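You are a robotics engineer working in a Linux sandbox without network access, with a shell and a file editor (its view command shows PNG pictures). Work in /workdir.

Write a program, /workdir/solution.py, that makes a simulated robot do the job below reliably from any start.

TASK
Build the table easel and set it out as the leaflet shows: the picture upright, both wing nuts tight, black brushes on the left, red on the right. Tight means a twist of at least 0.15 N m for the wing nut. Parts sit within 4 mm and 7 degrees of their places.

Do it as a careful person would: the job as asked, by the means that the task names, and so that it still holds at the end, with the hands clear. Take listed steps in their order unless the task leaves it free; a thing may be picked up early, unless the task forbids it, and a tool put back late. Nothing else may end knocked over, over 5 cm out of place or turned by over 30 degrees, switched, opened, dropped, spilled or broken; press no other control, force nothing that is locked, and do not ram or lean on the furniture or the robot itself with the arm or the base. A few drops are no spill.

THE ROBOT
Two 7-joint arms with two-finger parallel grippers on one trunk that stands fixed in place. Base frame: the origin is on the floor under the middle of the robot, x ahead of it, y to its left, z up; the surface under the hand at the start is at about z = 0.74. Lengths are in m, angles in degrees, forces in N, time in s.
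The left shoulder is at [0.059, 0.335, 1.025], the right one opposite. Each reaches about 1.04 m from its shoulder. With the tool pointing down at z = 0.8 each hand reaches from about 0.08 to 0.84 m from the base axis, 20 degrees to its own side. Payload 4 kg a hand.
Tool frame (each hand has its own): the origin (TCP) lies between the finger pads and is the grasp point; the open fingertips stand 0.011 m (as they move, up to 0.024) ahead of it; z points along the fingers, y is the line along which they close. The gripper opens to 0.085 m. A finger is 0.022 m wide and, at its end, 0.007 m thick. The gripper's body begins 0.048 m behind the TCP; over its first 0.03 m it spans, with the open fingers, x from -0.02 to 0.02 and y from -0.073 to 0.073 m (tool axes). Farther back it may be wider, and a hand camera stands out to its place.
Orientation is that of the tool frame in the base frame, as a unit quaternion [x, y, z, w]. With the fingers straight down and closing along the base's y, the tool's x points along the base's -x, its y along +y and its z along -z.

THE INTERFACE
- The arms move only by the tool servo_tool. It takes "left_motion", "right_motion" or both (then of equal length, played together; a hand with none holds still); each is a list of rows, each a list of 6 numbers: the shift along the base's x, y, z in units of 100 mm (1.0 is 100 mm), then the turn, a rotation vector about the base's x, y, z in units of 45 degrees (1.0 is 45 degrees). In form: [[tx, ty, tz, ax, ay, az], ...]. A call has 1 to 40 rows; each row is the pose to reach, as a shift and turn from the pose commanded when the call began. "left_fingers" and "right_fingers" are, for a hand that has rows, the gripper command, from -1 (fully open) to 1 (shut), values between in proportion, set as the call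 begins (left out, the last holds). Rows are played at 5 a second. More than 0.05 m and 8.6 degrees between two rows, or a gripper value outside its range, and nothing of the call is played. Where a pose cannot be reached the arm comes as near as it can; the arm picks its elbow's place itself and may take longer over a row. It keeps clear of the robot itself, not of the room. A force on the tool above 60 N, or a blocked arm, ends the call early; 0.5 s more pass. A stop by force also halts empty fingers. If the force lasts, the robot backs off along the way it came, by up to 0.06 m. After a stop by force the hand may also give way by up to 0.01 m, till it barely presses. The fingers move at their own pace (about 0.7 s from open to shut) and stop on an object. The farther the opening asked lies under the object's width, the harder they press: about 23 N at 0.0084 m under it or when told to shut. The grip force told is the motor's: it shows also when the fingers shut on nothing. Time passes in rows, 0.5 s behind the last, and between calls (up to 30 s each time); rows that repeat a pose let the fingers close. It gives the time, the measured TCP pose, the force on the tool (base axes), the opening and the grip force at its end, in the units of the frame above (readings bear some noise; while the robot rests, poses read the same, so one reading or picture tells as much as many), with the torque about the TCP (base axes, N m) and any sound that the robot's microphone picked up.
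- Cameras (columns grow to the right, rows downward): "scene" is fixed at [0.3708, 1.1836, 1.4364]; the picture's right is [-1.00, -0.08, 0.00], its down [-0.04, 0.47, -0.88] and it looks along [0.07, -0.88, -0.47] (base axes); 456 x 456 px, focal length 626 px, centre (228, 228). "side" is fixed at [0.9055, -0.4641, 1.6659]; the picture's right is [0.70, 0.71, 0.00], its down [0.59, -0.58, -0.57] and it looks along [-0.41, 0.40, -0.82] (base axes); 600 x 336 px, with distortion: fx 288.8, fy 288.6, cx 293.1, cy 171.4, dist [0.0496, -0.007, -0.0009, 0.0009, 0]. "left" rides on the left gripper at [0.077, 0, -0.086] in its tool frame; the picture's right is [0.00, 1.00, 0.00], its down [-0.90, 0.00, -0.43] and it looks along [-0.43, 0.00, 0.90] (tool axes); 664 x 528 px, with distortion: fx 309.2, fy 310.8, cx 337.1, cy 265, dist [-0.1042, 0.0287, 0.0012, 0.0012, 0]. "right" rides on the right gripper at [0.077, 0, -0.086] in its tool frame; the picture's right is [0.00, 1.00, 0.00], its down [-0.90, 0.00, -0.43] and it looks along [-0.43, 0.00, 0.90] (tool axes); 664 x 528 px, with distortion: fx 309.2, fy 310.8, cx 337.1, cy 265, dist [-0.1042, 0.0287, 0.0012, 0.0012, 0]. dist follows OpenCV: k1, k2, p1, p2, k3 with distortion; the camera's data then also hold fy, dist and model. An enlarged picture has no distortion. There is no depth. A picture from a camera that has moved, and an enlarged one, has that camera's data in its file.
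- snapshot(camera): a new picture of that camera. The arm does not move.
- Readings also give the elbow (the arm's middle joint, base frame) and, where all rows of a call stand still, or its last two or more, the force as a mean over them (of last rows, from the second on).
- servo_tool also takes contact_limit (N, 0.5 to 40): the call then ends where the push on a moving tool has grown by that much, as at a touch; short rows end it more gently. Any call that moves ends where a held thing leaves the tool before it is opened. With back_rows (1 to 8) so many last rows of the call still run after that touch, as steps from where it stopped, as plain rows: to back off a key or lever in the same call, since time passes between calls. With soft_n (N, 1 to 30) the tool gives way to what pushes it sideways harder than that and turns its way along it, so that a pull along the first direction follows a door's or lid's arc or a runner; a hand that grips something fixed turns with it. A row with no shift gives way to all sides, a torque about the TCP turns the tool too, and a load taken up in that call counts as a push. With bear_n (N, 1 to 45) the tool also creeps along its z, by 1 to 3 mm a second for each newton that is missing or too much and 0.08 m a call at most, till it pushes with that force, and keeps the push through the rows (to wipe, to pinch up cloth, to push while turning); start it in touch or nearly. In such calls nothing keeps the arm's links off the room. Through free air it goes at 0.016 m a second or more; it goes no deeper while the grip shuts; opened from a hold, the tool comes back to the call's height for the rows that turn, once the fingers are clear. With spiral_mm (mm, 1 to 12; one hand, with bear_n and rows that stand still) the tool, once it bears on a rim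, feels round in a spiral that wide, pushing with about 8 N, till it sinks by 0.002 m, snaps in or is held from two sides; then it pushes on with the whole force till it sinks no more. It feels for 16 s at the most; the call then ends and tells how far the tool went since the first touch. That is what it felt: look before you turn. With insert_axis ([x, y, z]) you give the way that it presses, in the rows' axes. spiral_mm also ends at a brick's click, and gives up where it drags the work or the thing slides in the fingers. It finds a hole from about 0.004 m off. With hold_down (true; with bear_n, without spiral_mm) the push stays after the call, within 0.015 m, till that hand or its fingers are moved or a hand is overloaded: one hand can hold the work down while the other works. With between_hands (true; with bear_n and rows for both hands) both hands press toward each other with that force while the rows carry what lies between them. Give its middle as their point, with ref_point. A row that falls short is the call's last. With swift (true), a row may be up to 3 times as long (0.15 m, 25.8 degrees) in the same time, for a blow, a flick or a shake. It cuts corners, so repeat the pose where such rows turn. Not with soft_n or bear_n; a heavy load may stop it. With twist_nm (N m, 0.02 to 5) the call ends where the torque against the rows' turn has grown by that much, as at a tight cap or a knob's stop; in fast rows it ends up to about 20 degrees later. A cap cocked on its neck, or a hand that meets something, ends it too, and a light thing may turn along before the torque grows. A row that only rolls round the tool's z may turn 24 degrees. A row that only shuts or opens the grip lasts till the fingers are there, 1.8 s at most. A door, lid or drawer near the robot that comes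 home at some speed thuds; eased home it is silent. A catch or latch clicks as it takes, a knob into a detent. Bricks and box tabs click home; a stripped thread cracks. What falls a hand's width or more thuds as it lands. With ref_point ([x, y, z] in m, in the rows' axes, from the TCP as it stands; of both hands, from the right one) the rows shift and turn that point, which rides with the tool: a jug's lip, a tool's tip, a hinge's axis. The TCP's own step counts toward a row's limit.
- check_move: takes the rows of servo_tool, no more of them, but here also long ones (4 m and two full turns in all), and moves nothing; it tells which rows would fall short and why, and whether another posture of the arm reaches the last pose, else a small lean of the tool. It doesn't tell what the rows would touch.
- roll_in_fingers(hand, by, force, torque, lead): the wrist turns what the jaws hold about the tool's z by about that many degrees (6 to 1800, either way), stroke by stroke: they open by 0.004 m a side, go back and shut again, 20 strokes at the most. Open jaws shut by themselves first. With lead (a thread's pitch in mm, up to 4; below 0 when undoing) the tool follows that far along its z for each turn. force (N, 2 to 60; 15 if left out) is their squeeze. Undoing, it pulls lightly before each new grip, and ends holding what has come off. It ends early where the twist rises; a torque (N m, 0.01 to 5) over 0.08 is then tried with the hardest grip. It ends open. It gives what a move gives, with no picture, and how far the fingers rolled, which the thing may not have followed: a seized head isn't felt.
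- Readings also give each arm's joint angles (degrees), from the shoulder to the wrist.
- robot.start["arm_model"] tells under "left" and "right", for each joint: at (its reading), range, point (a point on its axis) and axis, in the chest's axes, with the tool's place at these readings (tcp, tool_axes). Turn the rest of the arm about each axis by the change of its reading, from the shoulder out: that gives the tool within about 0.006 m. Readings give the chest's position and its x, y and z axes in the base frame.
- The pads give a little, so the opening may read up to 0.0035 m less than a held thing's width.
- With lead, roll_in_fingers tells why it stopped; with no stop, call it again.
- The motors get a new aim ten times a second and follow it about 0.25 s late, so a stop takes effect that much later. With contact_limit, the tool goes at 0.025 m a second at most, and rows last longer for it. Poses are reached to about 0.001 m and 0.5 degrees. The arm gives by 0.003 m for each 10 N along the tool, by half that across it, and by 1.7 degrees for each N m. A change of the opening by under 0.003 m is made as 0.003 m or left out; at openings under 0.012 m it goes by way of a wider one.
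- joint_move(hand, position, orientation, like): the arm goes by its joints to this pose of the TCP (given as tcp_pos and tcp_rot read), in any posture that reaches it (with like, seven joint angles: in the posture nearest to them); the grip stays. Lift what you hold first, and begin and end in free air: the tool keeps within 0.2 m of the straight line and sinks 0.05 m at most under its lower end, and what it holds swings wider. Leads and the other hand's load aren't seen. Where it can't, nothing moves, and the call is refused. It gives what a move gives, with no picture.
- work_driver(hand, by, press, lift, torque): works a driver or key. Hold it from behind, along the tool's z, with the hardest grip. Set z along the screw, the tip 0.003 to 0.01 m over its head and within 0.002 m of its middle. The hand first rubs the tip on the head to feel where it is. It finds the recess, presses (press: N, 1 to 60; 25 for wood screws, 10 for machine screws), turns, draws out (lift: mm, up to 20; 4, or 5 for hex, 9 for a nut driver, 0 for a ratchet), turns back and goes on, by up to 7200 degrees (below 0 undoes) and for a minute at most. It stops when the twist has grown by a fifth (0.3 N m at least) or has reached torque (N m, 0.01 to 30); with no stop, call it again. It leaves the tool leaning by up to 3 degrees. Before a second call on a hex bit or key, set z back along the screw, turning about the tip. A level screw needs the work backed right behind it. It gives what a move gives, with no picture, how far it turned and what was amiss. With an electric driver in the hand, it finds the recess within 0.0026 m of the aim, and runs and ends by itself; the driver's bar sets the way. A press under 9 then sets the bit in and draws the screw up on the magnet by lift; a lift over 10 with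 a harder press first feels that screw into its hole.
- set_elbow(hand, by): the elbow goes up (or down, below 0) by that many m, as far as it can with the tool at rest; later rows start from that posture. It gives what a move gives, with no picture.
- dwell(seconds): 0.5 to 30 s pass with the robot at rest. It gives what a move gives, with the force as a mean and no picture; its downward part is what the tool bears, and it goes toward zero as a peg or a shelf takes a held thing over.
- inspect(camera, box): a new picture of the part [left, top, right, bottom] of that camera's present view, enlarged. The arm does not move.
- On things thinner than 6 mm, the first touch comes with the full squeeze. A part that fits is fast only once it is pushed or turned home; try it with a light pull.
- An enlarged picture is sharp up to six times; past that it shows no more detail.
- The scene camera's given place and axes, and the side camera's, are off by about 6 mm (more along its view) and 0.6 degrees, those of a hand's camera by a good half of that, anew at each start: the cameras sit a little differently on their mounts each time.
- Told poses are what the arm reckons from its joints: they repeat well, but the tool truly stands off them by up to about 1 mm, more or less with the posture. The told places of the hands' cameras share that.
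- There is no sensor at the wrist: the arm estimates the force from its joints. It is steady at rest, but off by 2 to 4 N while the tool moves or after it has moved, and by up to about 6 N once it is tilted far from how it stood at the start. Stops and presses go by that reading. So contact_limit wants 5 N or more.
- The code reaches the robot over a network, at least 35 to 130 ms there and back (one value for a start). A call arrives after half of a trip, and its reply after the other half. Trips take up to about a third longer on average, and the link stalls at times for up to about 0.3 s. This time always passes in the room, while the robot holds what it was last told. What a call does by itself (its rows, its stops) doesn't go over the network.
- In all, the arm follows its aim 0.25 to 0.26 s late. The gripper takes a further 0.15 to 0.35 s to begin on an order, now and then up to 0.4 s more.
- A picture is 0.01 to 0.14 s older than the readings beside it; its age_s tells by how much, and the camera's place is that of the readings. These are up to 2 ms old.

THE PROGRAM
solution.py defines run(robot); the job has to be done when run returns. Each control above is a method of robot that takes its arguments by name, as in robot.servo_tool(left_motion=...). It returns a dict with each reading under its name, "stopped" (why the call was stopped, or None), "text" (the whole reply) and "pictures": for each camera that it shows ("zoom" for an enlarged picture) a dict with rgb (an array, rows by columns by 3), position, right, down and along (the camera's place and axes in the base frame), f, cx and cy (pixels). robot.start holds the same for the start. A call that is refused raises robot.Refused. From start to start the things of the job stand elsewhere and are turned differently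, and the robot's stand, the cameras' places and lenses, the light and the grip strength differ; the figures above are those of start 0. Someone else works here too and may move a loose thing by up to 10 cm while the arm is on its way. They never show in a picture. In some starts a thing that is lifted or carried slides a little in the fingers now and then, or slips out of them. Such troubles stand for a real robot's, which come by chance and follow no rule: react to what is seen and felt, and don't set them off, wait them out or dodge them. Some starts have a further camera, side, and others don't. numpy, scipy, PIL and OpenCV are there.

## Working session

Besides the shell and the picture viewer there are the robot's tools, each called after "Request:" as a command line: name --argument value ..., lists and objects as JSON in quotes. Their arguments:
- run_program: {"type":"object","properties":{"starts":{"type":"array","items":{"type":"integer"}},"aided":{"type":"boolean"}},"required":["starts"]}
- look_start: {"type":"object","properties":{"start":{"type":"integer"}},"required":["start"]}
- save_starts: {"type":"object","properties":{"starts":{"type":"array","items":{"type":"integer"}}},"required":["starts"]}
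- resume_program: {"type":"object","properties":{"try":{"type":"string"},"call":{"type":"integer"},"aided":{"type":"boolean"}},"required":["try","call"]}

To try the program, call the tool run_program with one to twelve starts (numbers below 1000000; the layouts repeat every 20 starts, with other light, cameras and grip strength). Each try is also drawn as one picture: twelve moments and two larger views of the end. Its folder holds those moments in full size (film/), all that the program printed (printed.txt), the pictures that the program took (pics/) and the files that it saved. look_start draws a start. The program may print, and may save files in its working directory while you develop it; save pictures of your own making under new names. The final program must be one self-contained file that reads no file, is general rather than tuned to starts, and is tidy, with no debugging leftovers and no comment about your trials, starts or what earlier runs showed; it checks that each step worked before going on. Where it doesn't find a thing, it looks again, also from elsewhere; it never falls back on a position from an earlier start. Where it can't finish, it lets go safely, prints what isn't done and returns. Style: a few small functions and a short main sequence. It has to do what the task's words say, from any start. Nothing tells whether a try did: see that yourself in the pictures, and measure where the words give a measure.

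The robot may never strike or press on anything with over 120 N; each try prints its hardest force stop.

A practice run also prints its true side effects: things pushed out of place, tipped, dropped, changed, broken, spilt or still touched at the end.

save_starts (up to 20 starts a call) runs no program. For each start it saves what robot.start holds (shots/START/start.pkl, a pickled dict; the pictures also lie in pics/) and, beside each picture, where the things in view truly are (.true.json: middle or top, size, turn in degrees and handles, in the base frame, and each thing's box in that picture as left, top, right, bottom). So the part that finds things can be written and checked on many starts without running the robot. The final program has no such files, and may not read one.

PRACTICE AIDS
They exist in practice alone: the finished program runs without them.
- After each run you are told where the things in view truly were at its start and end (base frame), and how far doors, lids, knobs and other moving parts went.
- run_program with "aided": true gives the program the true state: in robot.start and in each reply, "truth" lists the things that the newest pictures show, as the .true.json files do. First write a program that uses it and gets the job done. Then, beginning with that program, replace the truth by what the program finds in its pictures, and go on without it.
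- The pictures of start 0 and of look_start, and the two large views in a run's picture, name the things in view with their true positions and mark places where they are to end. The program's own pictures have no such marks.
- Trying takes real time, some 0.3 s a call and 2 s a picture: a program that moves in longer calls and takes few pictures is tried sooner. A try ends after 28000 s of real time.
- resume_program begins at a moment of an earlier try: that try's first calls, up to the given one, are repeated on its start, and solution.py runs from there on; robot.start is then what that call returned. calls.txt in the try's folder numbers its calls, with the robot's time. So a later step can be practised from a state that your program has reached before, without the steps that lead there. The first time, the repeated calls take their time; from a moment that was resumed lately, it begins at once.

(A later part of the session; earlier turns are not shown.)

```bash
cd /workdir; cat dev/j_nuts.py dev/k_job.py
```

```text
# ----------------------------------------------------------------------------------------------
# Screwing a wing nut on
# ----------------------------------------------------------------------------------------------
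FORK = 0.017        # the opening with which the fingers straddle the nut loosely
WIDE = 0.042        # the opening with which they pass round its wings
SWEEP = 270         # how far the wrist may turn in one stroke
SLACK = 29          # how far the wings lag behind the fork
TIGHT = 0.4         # by how many N m the twist's reading, which is good to 0.1, has to grow


class Fork:
    """The fingers about the axis of a nut, leaning if need be. Angles count clockwise, from 0 to SWEEP."""

    def __init__(self, hand, nut, lean, start):
        self.hand, self.nut, self.lean = hand, nut, lean
        self.frame = nut.pose @ rz(-start)

    def pose(self, angle, rise=0.0):
        """The tool's pose at an angle, with the fingertips as low as the washer allows, or that many mm higher."""
        middle = carry(self.nut.pose, 0.011 * Z)
        frame = shift(*middle - place_of(self.frame)) @ self.frame @ rz(-angle) @ pointing(90, 0)
        frame = shift(*middle) @ turn(self.lean) @ shift(*-middle) @ frame
        axis = self.nut.pose[:3, 2] @ frame[:3, :3]
        ahead = (10 - np.abs(axis[:2]) @ (11, 14)) / -axis[2]
        return moved(frame @ at(z=ahead - finger_tip(FORK)), rise * MM * self.nut.pose[:3, 2])

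    def sweep(self):
        return [self.pose(0, 45)] + [self.pose(angle) for angle in np.linspace(0, SWEEP, 5)]

    @property
    def angle(self):
        """The angle that the tool has."""
        return wrap(turn_of(inv(self.pose(SWEEP / 2)) @ self.hand.felt)[2]) + SWEEP / 2

    @property
    def wings(self):
        """The least angle at which the fingers lie along the wings."""
        return -yaw_of(inv(self.frame) @ self.nut.pose) % 180

    def turn_to(self, angle, step, rise=0.0, **options):
        step = min(step, 300 / max(1, np.linalg.norm(self.lean)))
        angles = np.linspace(self.angle, angle, int(abs(angle - self.angle) / step) + 2)
        return self.hand.follow([self.pose(angle, rise) for angle in angles], **options)

    def straddle(self, opening):
        """Turns the open fingers back to the wings and closes them to that opening."""
        self.turn_to(self.wings, 20, 3)
        self.hand.go(self.pose(self.wings))
        self.hand.fingers(opening)

    def drove_to(self, angle):
        """Notes that the wings have been turned to that angle. The thread's pitch is 1 mm."""
        by = max(0.0, angle - self.wings)
        self.nut.pose = self.nut.pose @ rz(-by) @ at(z=-by / 360)


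def start_thread(hand, goal):
    """Turns the nut, which is on the tip of its screw, under a light push, and lets it go."""
    poses = [goal.short(goal.drop - MM) @ rz(-angle) @ hand.grip.pose for angle in range(0, goal.twist + 1, 6)]
    hand.follow(poses, twist_nm=0.6)
    hand.go(hand.felt)
    hand.load = None
    hand.fingers(WIDE)


def see_nut(hand, nut, earlier=None):
    """Corrects the pose of a nut on its screw, along it only with an earlier view. Gives the angle that it lagged by."""
    views = [hand.look(around(nut.pose, 0.03))] + [earlier] * bool(earlier)
    changes = grid((4, 1), (4, 1), (6, 3) if earlier else None, None, None, (90, 7.5))
    pose, support = relocate(views, nut.shape, nut.pose, (1.5, 1.5, 3 * bool(earlier), 0.1, 0.1, 6), changes)
    trace('  nut', inv(nut.pose) @ pose, support)
    if support < 0.45:
        raise Lost(nut) if earlier else Trouble('the nut is not where it should be')
    lag, nut.pose = yaw_of(inv(nut.pose) @ pose), pose
    return abs(lag)


def set_fork(bench, nut, handy):
    """Brings the hand that can best turn the nut over it, leaning toward its shoulder as far as it must."""
    options = []
    for hand in bench.hands.values():
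        hand.chain.avoid, hand.chain.tops = hand.other.chain.column, bench.tops()
        axis = unit(np.cross(nut.pose[:3, 2], hand.chain.points[1] - place_of(nut.pose)))
        for lean in range(0, 33, 4):
            forks = [Fork(hand, nut, lean * axis, start) for start in range(0, 360, 45)]
            cost = (lean / 13) ** 2 + 0.4 * (hand is not handy)
            if cost < min((cost for cost, _ in options), default=np.inf) - 0.5:
                options += [(cost + hand.chain.effort(fork.sweep(), hand.joints) / 2, fork) for fork in forks]
    cost, fork = min(options, key=lambda option: option[0])
    trace('fork', cost, fork.hand.side, np.linalg.norm(fork.lean))
    if not np.isfinite(cost):
        raise Trouble('the nut is out of reach')
    fork.hand.other.park()
    fork.hand.fingers(WIDE)
    fork.hand.travel(fork.sweep()[0], fork.sweep()[1:])
    see_easel(bench, fork.hand.look())
    first = fork.hand.look(around(nut.pose, 0.03))
    fork.turn_to(120, 8, 45)
    see_nut(fork.hand, nut, first)
    fork.hand.go(fork.pose(120), step=0.006)
    return fork


def stroke(fork):
    """Spins the nut with the fingers loosely astride it. Tells whether it stopped following them."""
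    hand = fork.hand
    fork.straddle(FORK)
    width, prised = hand.opening, False
    for angle in np.linspace(fork.wings, SWEEP, int((SWEEP - fork.wings) / 30) + 2)[1:]:
        fork.turn_to(angle, 16)
        prised = hand.opening > width + 1.5 * MM
        if prised:
            break
    trace('stroke', prised and 'prised', fork.angle - fork.wings, width * 1000, hand.opening * 1000)
    fork.drove_to(fork.angle - SLACK)
    hand.fingers(WIDE)
    return see_nut(hand, fork.nut) > 25 or prised


def tighten(fork):
    """Shuts the fingers on the nut and turns till the twist is high or prises them open. Tells whether it did."""
    hand = fork.hand
    fork.straddle(0)
    calm, width, twists, tight = hand.torque, hand.opening, [0.0], False
    for angle in np.arange(5, 86, 5):
        hand.follow([fork.pose(fork.wings + angle)])
        twists.append((calm - hand.torque) @ hand.felt[:3, 2])
        trace('    twist', angle, twists[-1], hand.opening * 1000, hand.force)
        stiff = min(twists[-2:]) > TIGHT or twists[-1] > 1.6 * TIGHT
        tight = 2 * MM < width < 20 * MM and (stiff or hand.opening > width + 3 * MM)
        if tight or (angle > 50 and max(twists[-2:]) < 0.2):
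            break
    trace('tighten', tight, fork.angle - fork.wings, np.array(twists[-3:]), width * 1000, hand.opening * 1000)
    fork.drove_to(fork.angle - SLACK * tight)
    hand.fingers(WIDE)
    return tight


def run_down(bench, nut, handy):
    """Spins a nut that has caught its thread down its screw, stroke by stroke, and tightens it on its washer."""
    fork = set_fork(bench, nut, handy)
    for _ in range(24):
        if stroke(fork) and tighten(fork) and (inv(seat_of(bench, nut.seat)) @ nut.pose)[2, 3] < 3.5 * MM:
            return fork.hand.back_off(0.04)
    raise Trouble('the nut did not get tight')


# ----------------------------------------------------------------------------------------------
# The job
# ----------------------------------------------------------------------------------------------
PATIENCE = 45       # how many moves a step may take
FAR = 0.545         # with the base farther ahead than this, the arms barely reach down on the wing nuts

# The leaflet's steps: the kind of part, its colour, and its seat in the base's frame.
STEPS = [
    ('upright', None, FOOT @ at(0, -60)), ('upright', None, FOOT @ at(0, 60)),
    ('peg', None, FOOT @ at(-9, 60, 50)), ('peg', None, FOOT @ at(-9, -60, 50)),
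    ('ledge', None, FOOT @ at(-7, 0, 57)), ('picture', None, FOOT @ at(-15.5, 0, 73)),
    ('clamp bar', None, FOOT @ at(-7, 0, 178)), ('head rail', None, FOOT @ at(0, 0, 205)),
    ('washer', None, FOOT @ at(0, 60, 215)), ('washer', None, FOOT @ at(0, -60, 215)),
    ('nut', None, FOOT @ at(0, 60, 217)), ('nut', None, FOOT @ at(0, -60, 217)),
    ('palette', None, at(-64.2, 0, 18.4)), ('pot', None, at(-62.2, 112.2, 18.4)), ('pot', None, at(-62.2, -112.2, 18.4)),
    ('brush', 'black', at(72, 128.2, 18.4)), ('brush', 'black', at(18, 128.2, 18.4)),
    ('brush', 'red', at(72, -128.2, 18.4)), ('brush', 'red', at(18, -128.2, 18.4)),
]


def bring_within_reach(bench):
    """Draws a base that stands far off nearer, for the sake of the wing nuts. The job can go on without."""
    if bench.base.pose[0, 3] > FAR:
        with contextlib.suppress(Trouble):
            draw_near(bench)
        free_hands(bench)


def loose_parts(bench, kind, colour):
    """The parts of that kind that are still to be built in. If none is known, one is searched for."""
    parts = [part for part in bench.all(kind) if part.seat is None and part.colour == colour]
    if not parts:
        near = bench.all('small tray')[0] if kind in LOOSE else bench.base
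        parts = [Part(kind, find(bench, kind, place_of(near.pose), bench.strays))]
        parts[0].colour = colour
        bench.add(parts[0])
    return parts


def refind(bench, part, seat):
    """Looks for a part that slipped or has been moved: in its seat, where it lay, and then round where it was last."""
    last, part.fast = part.middle, False
    bench.parts.append(part)
    if seat is not None:
        home = seat_of(bench, seat)
        if np.linalg.norm(np.cross(place_of(part.pose) - place_of(home), home[:3, :3] @ HANDLING[part.kind].way)) < 0.012:
            part.pose, part.seat = home @ at(z=4 * (part.kind == 'nut')), seat
            if is_at_seat(bench, part):
                return
    part.pose, part.seat, enough = part.lay, None, PLAIN + CHANCE.get(part.kind, 0)
    if np.linalg.norm((part.middle - last)[:2]) < 0.06 and see_lying(bench, part, view_of(bench, part)) > enough:
        return
    bench.parts.remove(part)
    near = np.array([*last[:2], TABLE])
    pose, support = examine(bench, part.kind, shift(*near)) if FOOTPRINTS[part.kind][1] < 100 else (None, 0)
    part.pose = pose if support > PLAIN else find(bench, part.kind, near)
    part.lay, part.failed = part.pose, part.failed * bool(apart(part.pose, part.lay)[0] < 0.01)
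    bench.add(part)


def in_the_way(bench, part, seat):
    """A loose pot or nut without which the part could go to the seat, or None."""
    for other in [other for other in bench.parts if other.kind in LOOSE and other.seat is None and other is not part]:
        bench.parts.remove(other)
        hand = plan_seat(bench, part, seat_of(bench, seat))[1]
        bench.parts.append(other)
        if hand:
            return other
    return None


def set_aside(bench, part, seat, holder):
    """Sets a part down elsewhere: if it is wanted for a seat, in a handier way for that."""
    _, hand, grip, goal = plan_rest(bench, part, seat if seat is None else seat_of(bench, seat), holder)
    if not (hand or holder):
        return push(bench, part)
    if not hand:
        _, hand, grip, goal = plan_release(bench, holder)
    if not hand:
        raise Trouble(f'there is no place within reach for the {part.kind}')
    if not holder:
        take(hand, part, grip, placing(goal, grip))
    set_down(hand, goal)
    checkpoint(bench, 'set down ' + part.kind)


def move_part(bench, parts, seat, holder):
    """Puts one of the parts in the seat or, if no grip serves for that, sets it or what hinders it aside."""
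    plans = [(plan_seat(bench, part, seat_of(bench, seat), holder), part) for part in parts]
    (_, hand, grip, goal), part = min(plans, key=lambda option: option[0][0])
    if hand and not (holder and holder.misses > 1):
        if not holder:
            take(hand, part, grip, placing(goal, grip))
        return put_in(hand, seat, goal.turned)
    hindrance = None if holder else in_the_way(bench, part, seat)
    return set_aside(bench, hindrance, None, None) if hindrance else set_aside(bench, part, seat, holder)


def make_fast(bench, part):
    """Tightens a nut. Any other part is checked by eye: from where the hand is or, in doubt, from two sides."""
    hand = min(bench.hands.values(), key=lambda hand: np.linalg.norm(place_of(hand.felt) - part.middle))
    if part.kind == 'nut':
        run_down(bench, part, hand)
    elif not (part.kind != 'picture' and plainly_sits(bench, part, hand.look()) or is_at_seat(bench, part)):
        raise Lost(part)
    part.fast = part.seat is not None
    checkpoint(bench, 'done ' + part.kind)


def advance(bench, kind, colour, seat):
    """Does the next thing that one of the leaflet's steps needs."""
    holder = next((hand for hand in bench.hands.values() if hand.load), None)
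    if holder:
        see_held(holder)
        if holder.load.kind == kind:
            move_part(bench, [holder.load], seat, holder)
        else:
            set_aside(bench, holder.load, None, holder)
    elif bench.lost:
        part = bench.lost.pop()
        refind(bench, part, seat if part.kind == kind else None)
    elif bench.seated(seat):
        make_fast(bench, bench.seated(seat))
    else:
        move_part(bench, loose_parts(bench, kind, colour), seat, None)


def free_hands(bench):
    """After a trouble: draws the hands back from whatever they are near."""
    for hand in bench.hands.values():
        hand.pose = hand.felt
        if hand.gap_finder()(hand.pose) < ROOM - 5 * MM:
            if hand.load:
                hand.go(moved(hand.pose, 0.015 * Z), step=0.005, contact_limit=12)
            else:
                hand.fingers(max(hand.opening, 0.024))
                hand.back_off(0.04)


def untangle(bench):
    """Parks the hands in whichever order works, at the last through strained postures too."""
    for bearable, hand in itertools.product((BEARABLE, 2 * BEARABLE, np.inf), bench.hands.values()):
        hand.bearable = bearable
        try:
            with contextlib.suppress(Cramped):
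                hand.park()
        finally:
            hand.bearable = BEARABLE


def is_done(bench, seat):
    return bool(bench.seated(seat)) and bench.seated(seat).fast


def do_step(bench, kind, colour, seat):
    """Works on one of the leaflet's steps till it is done."""
    troubles, shaken = [], False
    for _ in range(PATIENCE):
        if is_done(bench, seat):
            return
        try:
            if shaken:
                shaken = False
                free_hands(bench)
                if isinstance(troubles[-1], Cramped):
                    untangle(bench)
            advance(bench, kind, colour, seat)
        except Trouble as trouble:
            trace('TROUBLE', kind, trouble)
            troubles, shaken = troubles + [trouble], True
            if sum(isinstance(other, Missing) for other in troubles) > 2:
                raise
            if isinstance(trouble, Lost) and trouble.part in bench.parts:
                bench.parts.remove(trouble.part)
                bench.lost.append(trouble.part)
            checkpoint(bench, 'trouble')
    raise troubles[-1] if troubles else Trouble(f'the {kind} could not be brought to its seat')


def look_over(bench):
    """Checks once more the parts that merely stand in their seats, and puts back any that has left it."""
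    for kind, colour, seat in sorted(STEPS, key=lambda step: step[2][1, 3]):
        if kind in ('palette', 'pot', 'brush'):
            bench.seated(seat).fast = False
            do_step(bench, kind, colour, seat)
    picture = bench.all('picture')[0]
    seat, seen = picture.seat, is_at_seat(bench, picture)
    picture.seat, picture.fast = seat, seen and abs((inv(seat_of(bench, seat)) @ picture.pose)[1, 3]) < 4 * MM
    if not picture.fast:
        raise Trouble('the picture has shifted under the clamp bar')


def stand_clear(hand):
    """Sets down what the hand may still hold, and takes it away from the work."""
    bench = hand.bench
    for _ in range(3):
        try:
            free_hands(bench)
            if hand.load:
                lowered = Goal(moved(hand.load.pose, (TABLE - corners_of(hand.load.boxes)[:, 2].min()) * Z))
                goal = plan(bench, hand.load, rest_goals(bench, hand.load), hand)[3] or plan_release(bench, hand)[3]
                set_down(hand, goal or lowered)
            return hand.park()
        except Trouble as trouble:
            print(f'The {hand.side} hand: {trouble}.')
            with contextlib.suppress(Trouble):
                untangle(bench)


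def run(robot):
    bench = Bench(robot)
    try:
        find_kit(bench)
        bring_within_reach(bench)
        for step in STEPS:
            do_step(bench, *step)
        look_over(bench)
    except Trouble as trouble:
        print(f'Stopped: {trouble}. Not done:', ', '.join(kind for kind, _, seat in STEPS if not is_done(bench, seat)))
    for hand in bench.hands.values():
        stand_clear(hand)
```

```bash
cd /workdir; cat dev/i_handling.py
```

```text
# ----------------------------------------------------------------------------------------------
# Taking a part and putting it in its seat
# ----------------------------------------------------------------------------------------------
PECKS = 1.3 * np.array([(0, 0), (1, 0), (-1, 0), (0, 0), (0, 1), (0, -1), (2, 0), (-2, 0), (1, 1), (0, 0), (-1, -1), (1, -1),
                        (-1, 1), (0, 2), (0, -2), (0, 0), (3, 0), (-3, 0)])     # in mm: along the line of sight, and across it


def touch_floor(hand, pose):
    """Lowers the fingertips till the floor holds them back. Gives the pose at the height where it does."""
    for depth in (4, 5.5, 7, 8.5):
        hand.go(moved(pose, -depth * MM * Z), step=1.5 * MM)
        if hand.felt[2, 3] - hand.pose[2, 3] > 1.6 * MM:
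            break
    trace('floor', depth, (place_of(hand.felt) - place_of(pose)) * 1000, hand.force)
    return moved(pose, (hand.felt[2, 3] - pose[2, 3]) * Z)


def grasp(hand, part, grip, then):
    """Shuts the fingers on the part with that grip, if it can in a posture that serves for the poses in then too."""
    hand.other.park()
    hand.fingers(grip.open)
    ready, *later = taking(part, grip)
    hand.mind_surroundings()
    alone, both = (hand.chain.effort([ready, *later, *more], hand.joints) for more in ([], then))
    part.failed.append(grip.pose)
    hand.travel(ready, later + then * bool(both < alone + 3))
    view = hand.look(np.r_[corners_of(part.boxes), around(shift(*part.middle), 0.02)])
    enough = 0.45 if part.kind == 'base' else 0.6 + CHANCE.get(part.kind, 0) * (2.2 if len(part.failed) == 1 else 1)
    if see_lying(hand.bench, part, view) < enough:
        part.failed[-1] = np.eye(4)
        raise Lost(part)
    part.lay, taken = part.pose, part.pose @ grip.pose
    hand.aim(taken @ shift(z=-0.03))
    if hand.creep(taken @ at(z=-3 * grip.grounded), taken[:3, 2], 0.005, 8) > 2.5 * MM:
        trace('met something')
        raise Lost(part)
    if grip.grounded:
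        taken = touch_floor(hand, taken)
        hand.go(taken)
    hand.fingers(0)
    trace('gripped', hand.opening * 1000, grip.width * 1000, hand.force)
    off = inv(hand.felt) @ taken
    hold = shift(*place_of(off) * (1, 0, 1)) @ ry(turn_of(off)[1]) @ inv(grip.pose)
    if hand.has_rolled(part, grip.width) and not grip.blind:
        hand.catch(part, moved(hold, 9 * MM * hand.felt[2, :3]), grip.width)
    if not (2 * MM if grip.blind else grip.width - 3.5 * MM) < hand.opening < grip.width + 2.5 * MM:
        hand.fingers(max(grip.open, hand.opening + 0.006))
        raise Lost(part)
    hand.pick_up(part, hold, grip.blind)


def take(hand, part, grip, then):
    """Grasps the part and lifts it. One that has often failed to come is slid elsewhere instead."""
    if len(part.failed) % 4 == 3:
        push(hand.bench, part)
    grasp(hand, part, grip, then)
    lifted = moved(hand.pose, HANDLING[part.kind].lift * Z)
    hand.go(lifted, step=0.008)
    height = corners_of(part.boxes)[:, 2].min()
    see_held(hand)
    part.failed.pop()
    if corners_of(part.boxes)[:, 2].min() < height - 5 * MM:
        hand.go(moved(lifted, (height - corners_of(part.boxes)[:, 2].min()) * Z), step=0.008)


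def push(bench, part):
    """Slides a part that cannot be taken where it lies: from behind it, or with the fingertips on top of it."""
    _, hand, opening, poses, after = plan_push(bench, part, bool(part.failed))
    part.failed.append(np.eye(4))
    if not hand:
        raise Lost(part)
    hand.other.park()
    hand.fingers(opening or 0)
    hand.travel(poses[0], poses[1:])
    if hand.creep(poses[1], poses[1][:3, 2], 0.005, 8) < 4 * MM:
        if opening is None:
            bearing = {'bear_n': 7, 'insert_axis': [0, 0, -1]}
            hand.follow([poses[2]] * 10, **bearing)
            hand.go(moved(hand.pose, place_of(poses[-1]) - place_of(poses[2])), step=0.004, **bearing)
            trace('dragged', place_of(hand.felt) * 1000, place_of(poses[-1]) * 1000, hand.force)
        else:
            hand.go(*poses[2:], step=0.005, contact_limit=12)
        part.pose = part.lay = moved(after, (place_of(hand.felt) - place_of(poses[-1])) * (1, 1, 0))
        hand.go(moved(hand.felt, place_of(poses[1]) - place_of(poses[2])))
    hand.back_off(0.04)
    raise Lost(part)


def draw_near(bench):
    """Slides the base a little toward the robot."""
    base = bench.base
    things = np.concatenate([bench.screens(base), bench.clutter])
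    ways = [-distance * rz(yaw)[:3, 0] for distance in (0.042, 0.03, 0.018) for yaw in (0, -20, 20, -40, 40)]
    goals = [Goal(moved(base.pose, way), hover=0, cost=100 * (0.042 + way[0])) for way in ways
             if all(clearance(moved(base.pose, share * way) @ base.shape.boxes, things) > 6 * MM for share in (0.33, 0.67, 1))]
    _, hand, grip, goal = plan(bench, base, lambda grip: goals)
    if hand:
        way = place_of(goal.pose) - place_of(base.pose)
        grasp(hand, base, grip, [goal.pose @ grip.pose])
        hand.load = None
        hand.go(moved(hand.pose, way), step=0.004, contact_limit=30)
        base.pose = hand.felt @ hand.hold
        hand.let_go()
        hand.back_off(0.04)
        find_easel(hand)


def bring(hand, goal):
    """Takes the load toward its goal and stops in free air; by a new way if it has slid."""
    for _ in range(3):
        poses = placing(goal, hand.grip)
        hand.travel(poses[0], poses[1:], short=True)
        if not see_held(hand):
            return
    raise Trouble(f'the {hand.load.kind} keeps sliding')


def step_aside(hand, mouth, distance):
    """Takes the load a step aside, to where the camera sees the most of what lies round the mouth of its seat."""
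    gap, things, shape = hand.gap_finder(), hand.bench.screens(*hand.bench.built), shape_of(hand.bench.built, mouth, 2 * distance)
    carried = np.concatenate([gripper_boxes(round(hand.opening, 3))[:11], hand.hold @ hand.load.shape.boxes])
    least = min(gap(hand.pose) - MM, 0.008)

    def merit(pose):
        hand.lens.told = pose @ CAMERA
        seen = len(hand.lens.contour(shape, mouth, np.concatenate([things, pose @ carried]))[0])
        return seen / np.linalg.norm(place_of(hand.lens.told) - place_of(mouth)) ** 2

    steps = [moved(hand.pose, distance * rz(hand.yaw + angle)[:3, 0] + 0.012 * Z) for angle in range(0, 360, 45)]
    for pose in sorted(steps, key=merit, reverse=True):
        clear = all(gap(other) > least for other in line(hand.pose, pose, 0.008))
        if clear and hand.chain.track(hand.joints, [pose])[1][0] < np.inf:
            trace('aside', place_of(inv(hand.pose) @ pose) * 1000)
            return hand.go(pose, step=0.012)


def line_up(hand, seat, turned):
    """Finds the seat from where the load hovers and from a step aside, and brings the load up to it. Gives its goal."""
    bench, how = hand.bench, HANDLING[hand.load.kind]
    goal = how.goal(seat_of(bench, seat), turned)
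    hover, mouth = placing(goal, hand.grip)[0], goal.short(goal.depth)
    hand.go(hover, step=0.012)
    views = [hand.look_past_load()]
    step_aside(hand, mouth, how.peek)
    see_held(hand)
    views.append(hand.look_past_load(np.r_[corners_of(mouth @ hand.load.shape.boxes), around(mouth, 1.25 * how.peek)]))
    if see_easel(bench, *views) < 0.4:
        raise Trouble('the easel is not where it was')
    see_group(bench, views, bench.built, mouth, (0.5, 0.5, 0.5, 0.04, 0.04, 0.3), radius=0.085)
    if hand.load.kind in ON_STUD:
        see_stud(bench, views[1], seat)
    goal = how.goal(seat_of(bench, seat), turned)
    hand.go(placing(goal, hand.grip)[0], step=0.012)
    hand.go(goal.short(goal.depth + 6 * MM) @ inv(hand.hold), step=0.006)
    trace('lined', inv(mouth) @ goal.short(goal.depth))
    return goal


def way_left(hand, goal):
    return (place_of(goal.pose) - place_of(hand.load.pose)) @ goal.way


def feed(hand, goal, short, step, limit):
    """Moves the load toward its goal till that much is left or it is held up. Gives the way that is left."""
    left = short + hand.creep(goal.short(short) @ inv(hand.hold), goal.way, step, limit)
    trace('feed', left * 1000, inv(goal.pose) @ hand.load.pose)
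    return left


def feel_stud(hand, goal):
    """Touches the screw's tip with the rim of the load, and corrects the goal along the line of sight."""
    aside = copy.copy(goal)
    aside.pose = goal.pose @ at(y=4.7)
    hand.go(aside.short(goal.depth + 4 * MM) @ inv(hand.hold), step=0.002)
    higher = feed(hand, aside, goal.depth - 7 * MM, 0.7 * MM, 6) - goal.depth
    hand.go(aside.short(goal.depth + higher + 3 * MM) @ inv(hand.hold), step=0.002)
    sight = place_of(hand.felt @ CAMERA) - place_of(goal.short(goal.depth))
    trace('tip', higher * 1000)
    if higher > -5 * MM:
        goal.pose = moved(goal.pose, -sight * higher / (sight @ goal.way))


def shove(hand, pose, way, limit):
    """Pushes the tool along the way to the pose with up to limit N, making up for the arm's give. Then it eases off."""
    calm, trim = hand.force, np.zeros(3)
    give = hand.chain.give(hand.joints, way)
    for _ in range(40):
        error = place_of(pose) - place_of(hand.felt)
        left, push = error @ way, (calm - hand.force) @ way
        if left < 0.3 * MM or push > limit:
            break
        trim += 0.3 * (error - left * way)
        ahead = (place_of(hand.pose) - place_of(pose)) @ way + min(left + 1.5 * MM, 3 * MM)
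        if hand.go(moved(pose, ahead * way + trim + (give - (give @ way) * way) * (push + 2) * (push > 1.5)), step=2 * MM):
            raise Trouble('the push was stopped')
    trace('shove', left * 1000, push, (error - left * way) * 1000, calm - hand.force - push * way)
    hand.go(hand.felt, step=3 * MM)
    return left


def has_entered(hand, goal):
    """Tries the mouth of the seat with the load."""
    if hand.load.kind == 'peg':
        left = shove(hand, goal.short(13 * MM) @ inv(hand.hold), goal.way, 18)
        see_held(hand)
        return left < 3 * MM and way_left(hand, goal) < 18 * MM
    inside = max(goal.depth - 11 * MM, goal.drop)
    feed(hand, goal, inside, 0.7 * MM, 6)
    if hand.load.kind not in ON_STUD:
        see_held(hand)
    return way_left(hand, goal) < inside + 2.5 * MM and apart(goal.pose, hand.load.pose)[1] < 2.5


def enter(hand, seat, turned):
    """Gets the load into the mouth of its seat, pecking round where it should be if need be. Gives its goal."""
    for count, peck in enumerate(PECKS):
        if count % 6 == 3 and hand.load.kind in ('ledge', 'clamp bar', 'head rail'):
            look_across(hand.other)
        if count % 3 == 0:
            seen = line_up(hand, seat, turned)
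            if hand.load.kind in ON_STUD:
                feel_stud(hand, seen)
            aside = unit(np.cross(seen.way, place_of(seen.short(seen.depth)) - place_of(hand.felt @ CAMERA)))
        goal = copy.copy(seen)
        goal.pose = moved(seen.pose, peck @ [np.cross(aside, seen.way), aside] * MM)
        hand.aim(goal.short(goal.depth + 3 * MM) @ inv(hand.hold))
        trace('peck', count)
        if has_entered(hand, goal):
            return goal
        hand.go(moved(hand.felt, (way_left(hand, goal) - goal.depth - 4 * MM) * goal.way), step=0.003)
    raise Trouble(f'the {hand.load.kind} did not enter its seat')


def slide_home(hand, goal):
    """Takes a load that has entered its seat the rest of the way, a piece at a time, and keeps it straight."""
    for _ in range(7):
        if way_left(hand, goal) < goal.drop + 7 * MM:
            return feed(hand, goal, goal.drop or -3 * MM, 0.7 * MM, 5)
        feed(hand, goal, max(way_left(hand, goal) - 0.045, goal.drop + 4 * MM), 3 * MM, 8)
        see_held(hand)
    raise Trouble(f'the {hand.load.kind} stuck on its way')


def press_peg_home(hand, seat):
    """Pushes on the peg's head with the leading edge of the shut fingertips, till it meets the upright."""
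    home = seat_of(hand.bench, seat)
    way, slant = home[:3, 0], shift(*carry(home, -0.016 * X) - place_of(hand.pose)) @ hand.pose
    pushing = slant @ at(11, 0, -finger_tip(0) + 1)
    hand.go(moved(hand.pose, -0.02 * way), step=0.008)
    hand.go(moved(pushing, -0.027 * way), step=0.008)
    hand.fingers(0)
    for limit in (25, 38):
        if shove(hand, moved(pushing, 6 * MM * way), way, limit) < 6.5 * MM:
            break
    hand.go(moved(hand.pose, -0.008 * way))
    hand.fingers(0.03)


def hold_upright(hand, busy):
    """Takes an upright by its screw and presses it down, so that the base cannot slide. Gives the upright."""
    hand.fingers(0.024)
    hand.mind_surroundings()
    for _, upright, grip in ways_to_hold(hand, busy, 100)[:6]:
        route = hand.best_route(upright.pose @ at(z=55) @ grip, [upright.pose @ grip])
        if route:
            break
    else:
        trace('hold', hand.side, np.inf)
        raise Trouble('there is no room to hold the easel')
    trace('hold', hand.side, _, upright.seat[1, 3], grip)
    hand.drive(*route)
    see_easel(hand.bench, hand.look())
    hand.go(upright.pose @ at(z=30) @ grip, upright.pose @ at(z=4) @ grip, step=0.008)
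    hand.fingers(0)
    hand.follow([hand.pose] * 8, bear_n=34, hold_down=True, insert_axis=(-upright.pose[:3, 2]).tolist())
    trace('holding', hand.opening * 1000, hand.force, inv(upright.pose) @ hand.felt @ inv(grip))
    return upright


def leave_upright(hand, upright):
    """Takes the spring out of the arm before the fingers open, lest they plunge, and lifts them off the screw."""
    up = upright.pose[:3, 2]
    for _ in range(8):
        if hand.force @ up > 4:
            hand.go(moved(hand.pose, max(2, 0.4 * hand.force @ up) * MM * up))
    trace('unloaded', hand.force @ up, inv(upright.pose) @ hand.felt)
    hand.pose = hand.felt
    hand.fingers(0.032)
    hand.go(moved(hand.pose, 0.055 * up), step=0.01)
    hand.settle()


def seat_peg(hand, seat, turned):
    """Sets the peg into its hole and presses it home, while the other hand holds the easel."""
    upright = hold_upright(hand.other, placing(HANDLING['peg'].goal(seat_of(hand.bench, seat), turned), hand.grip))
    try:
        enter(hand, seat, turned)
        hand.let_go()
        press_peg_home(hand, seat)
    finally:
        leave_upright(hand.other, upright)


def put_in(hand, seat, turned):
    """Takes the load to its seat and leaves it there. If that does not work, it draws the load back."""
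    bench, part, how = hand.bench, hand.load, HANDLING[hand.load.kind]
    hand.misses += 1
    bring(hand, how.goal(seat_of(bench, seat), turned))
    if see_easel(bench, hand.look_past_load()) < 0.4:
        find_easel(hand)
        bring(hand, how.goal(seat_of(bench, seat), turned))
    goal = how.goal(seat_of(bench, seat), turned)
    hand.go(placing(goal, hand.grip)[0], step=0.015)
    checkpoint(hand.bench, 'hover ' + part.kind)
    try:
        if part.kind == 'nut':
            start_thread(hand, enter(hand, seat, turned))
        elif part.kind == 'peg':
            seat_peg(hand, seat, turned)
        else:
            slide_home(hand, enter(hand, seat, turned))
            hand.let_go()
    except Trouble:
        if hand.load:
            back = max(0, goal.depth + goal.hover - way_left(hand, goal))
            hand.go(moved(hand.felt, -back * goal.way), step=0.004, contact_limit=15)
        raise
    hand.back_off(0.04)
    part.seat = seat
    if part.kind != 'nut':
        part.pose = seat_of(bench, seat) @ (np.eye(4) if part.kind == 'picture' else turned)


def set_down(hand, goal):
    """Leaves the load at a free place."""
    part = hand.load
    bring(hand, goal)
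    hand.go(placing(goal, hand.grip)[0], step=0.015)
    feed(hand, goal, 0, 2 * MM, 5)
    hand.let_go()
    hand.back_off(0.04)
    part.pose = part.lay = goal.pose if goal.turned is None else goal.turned
    part.failed = []
```

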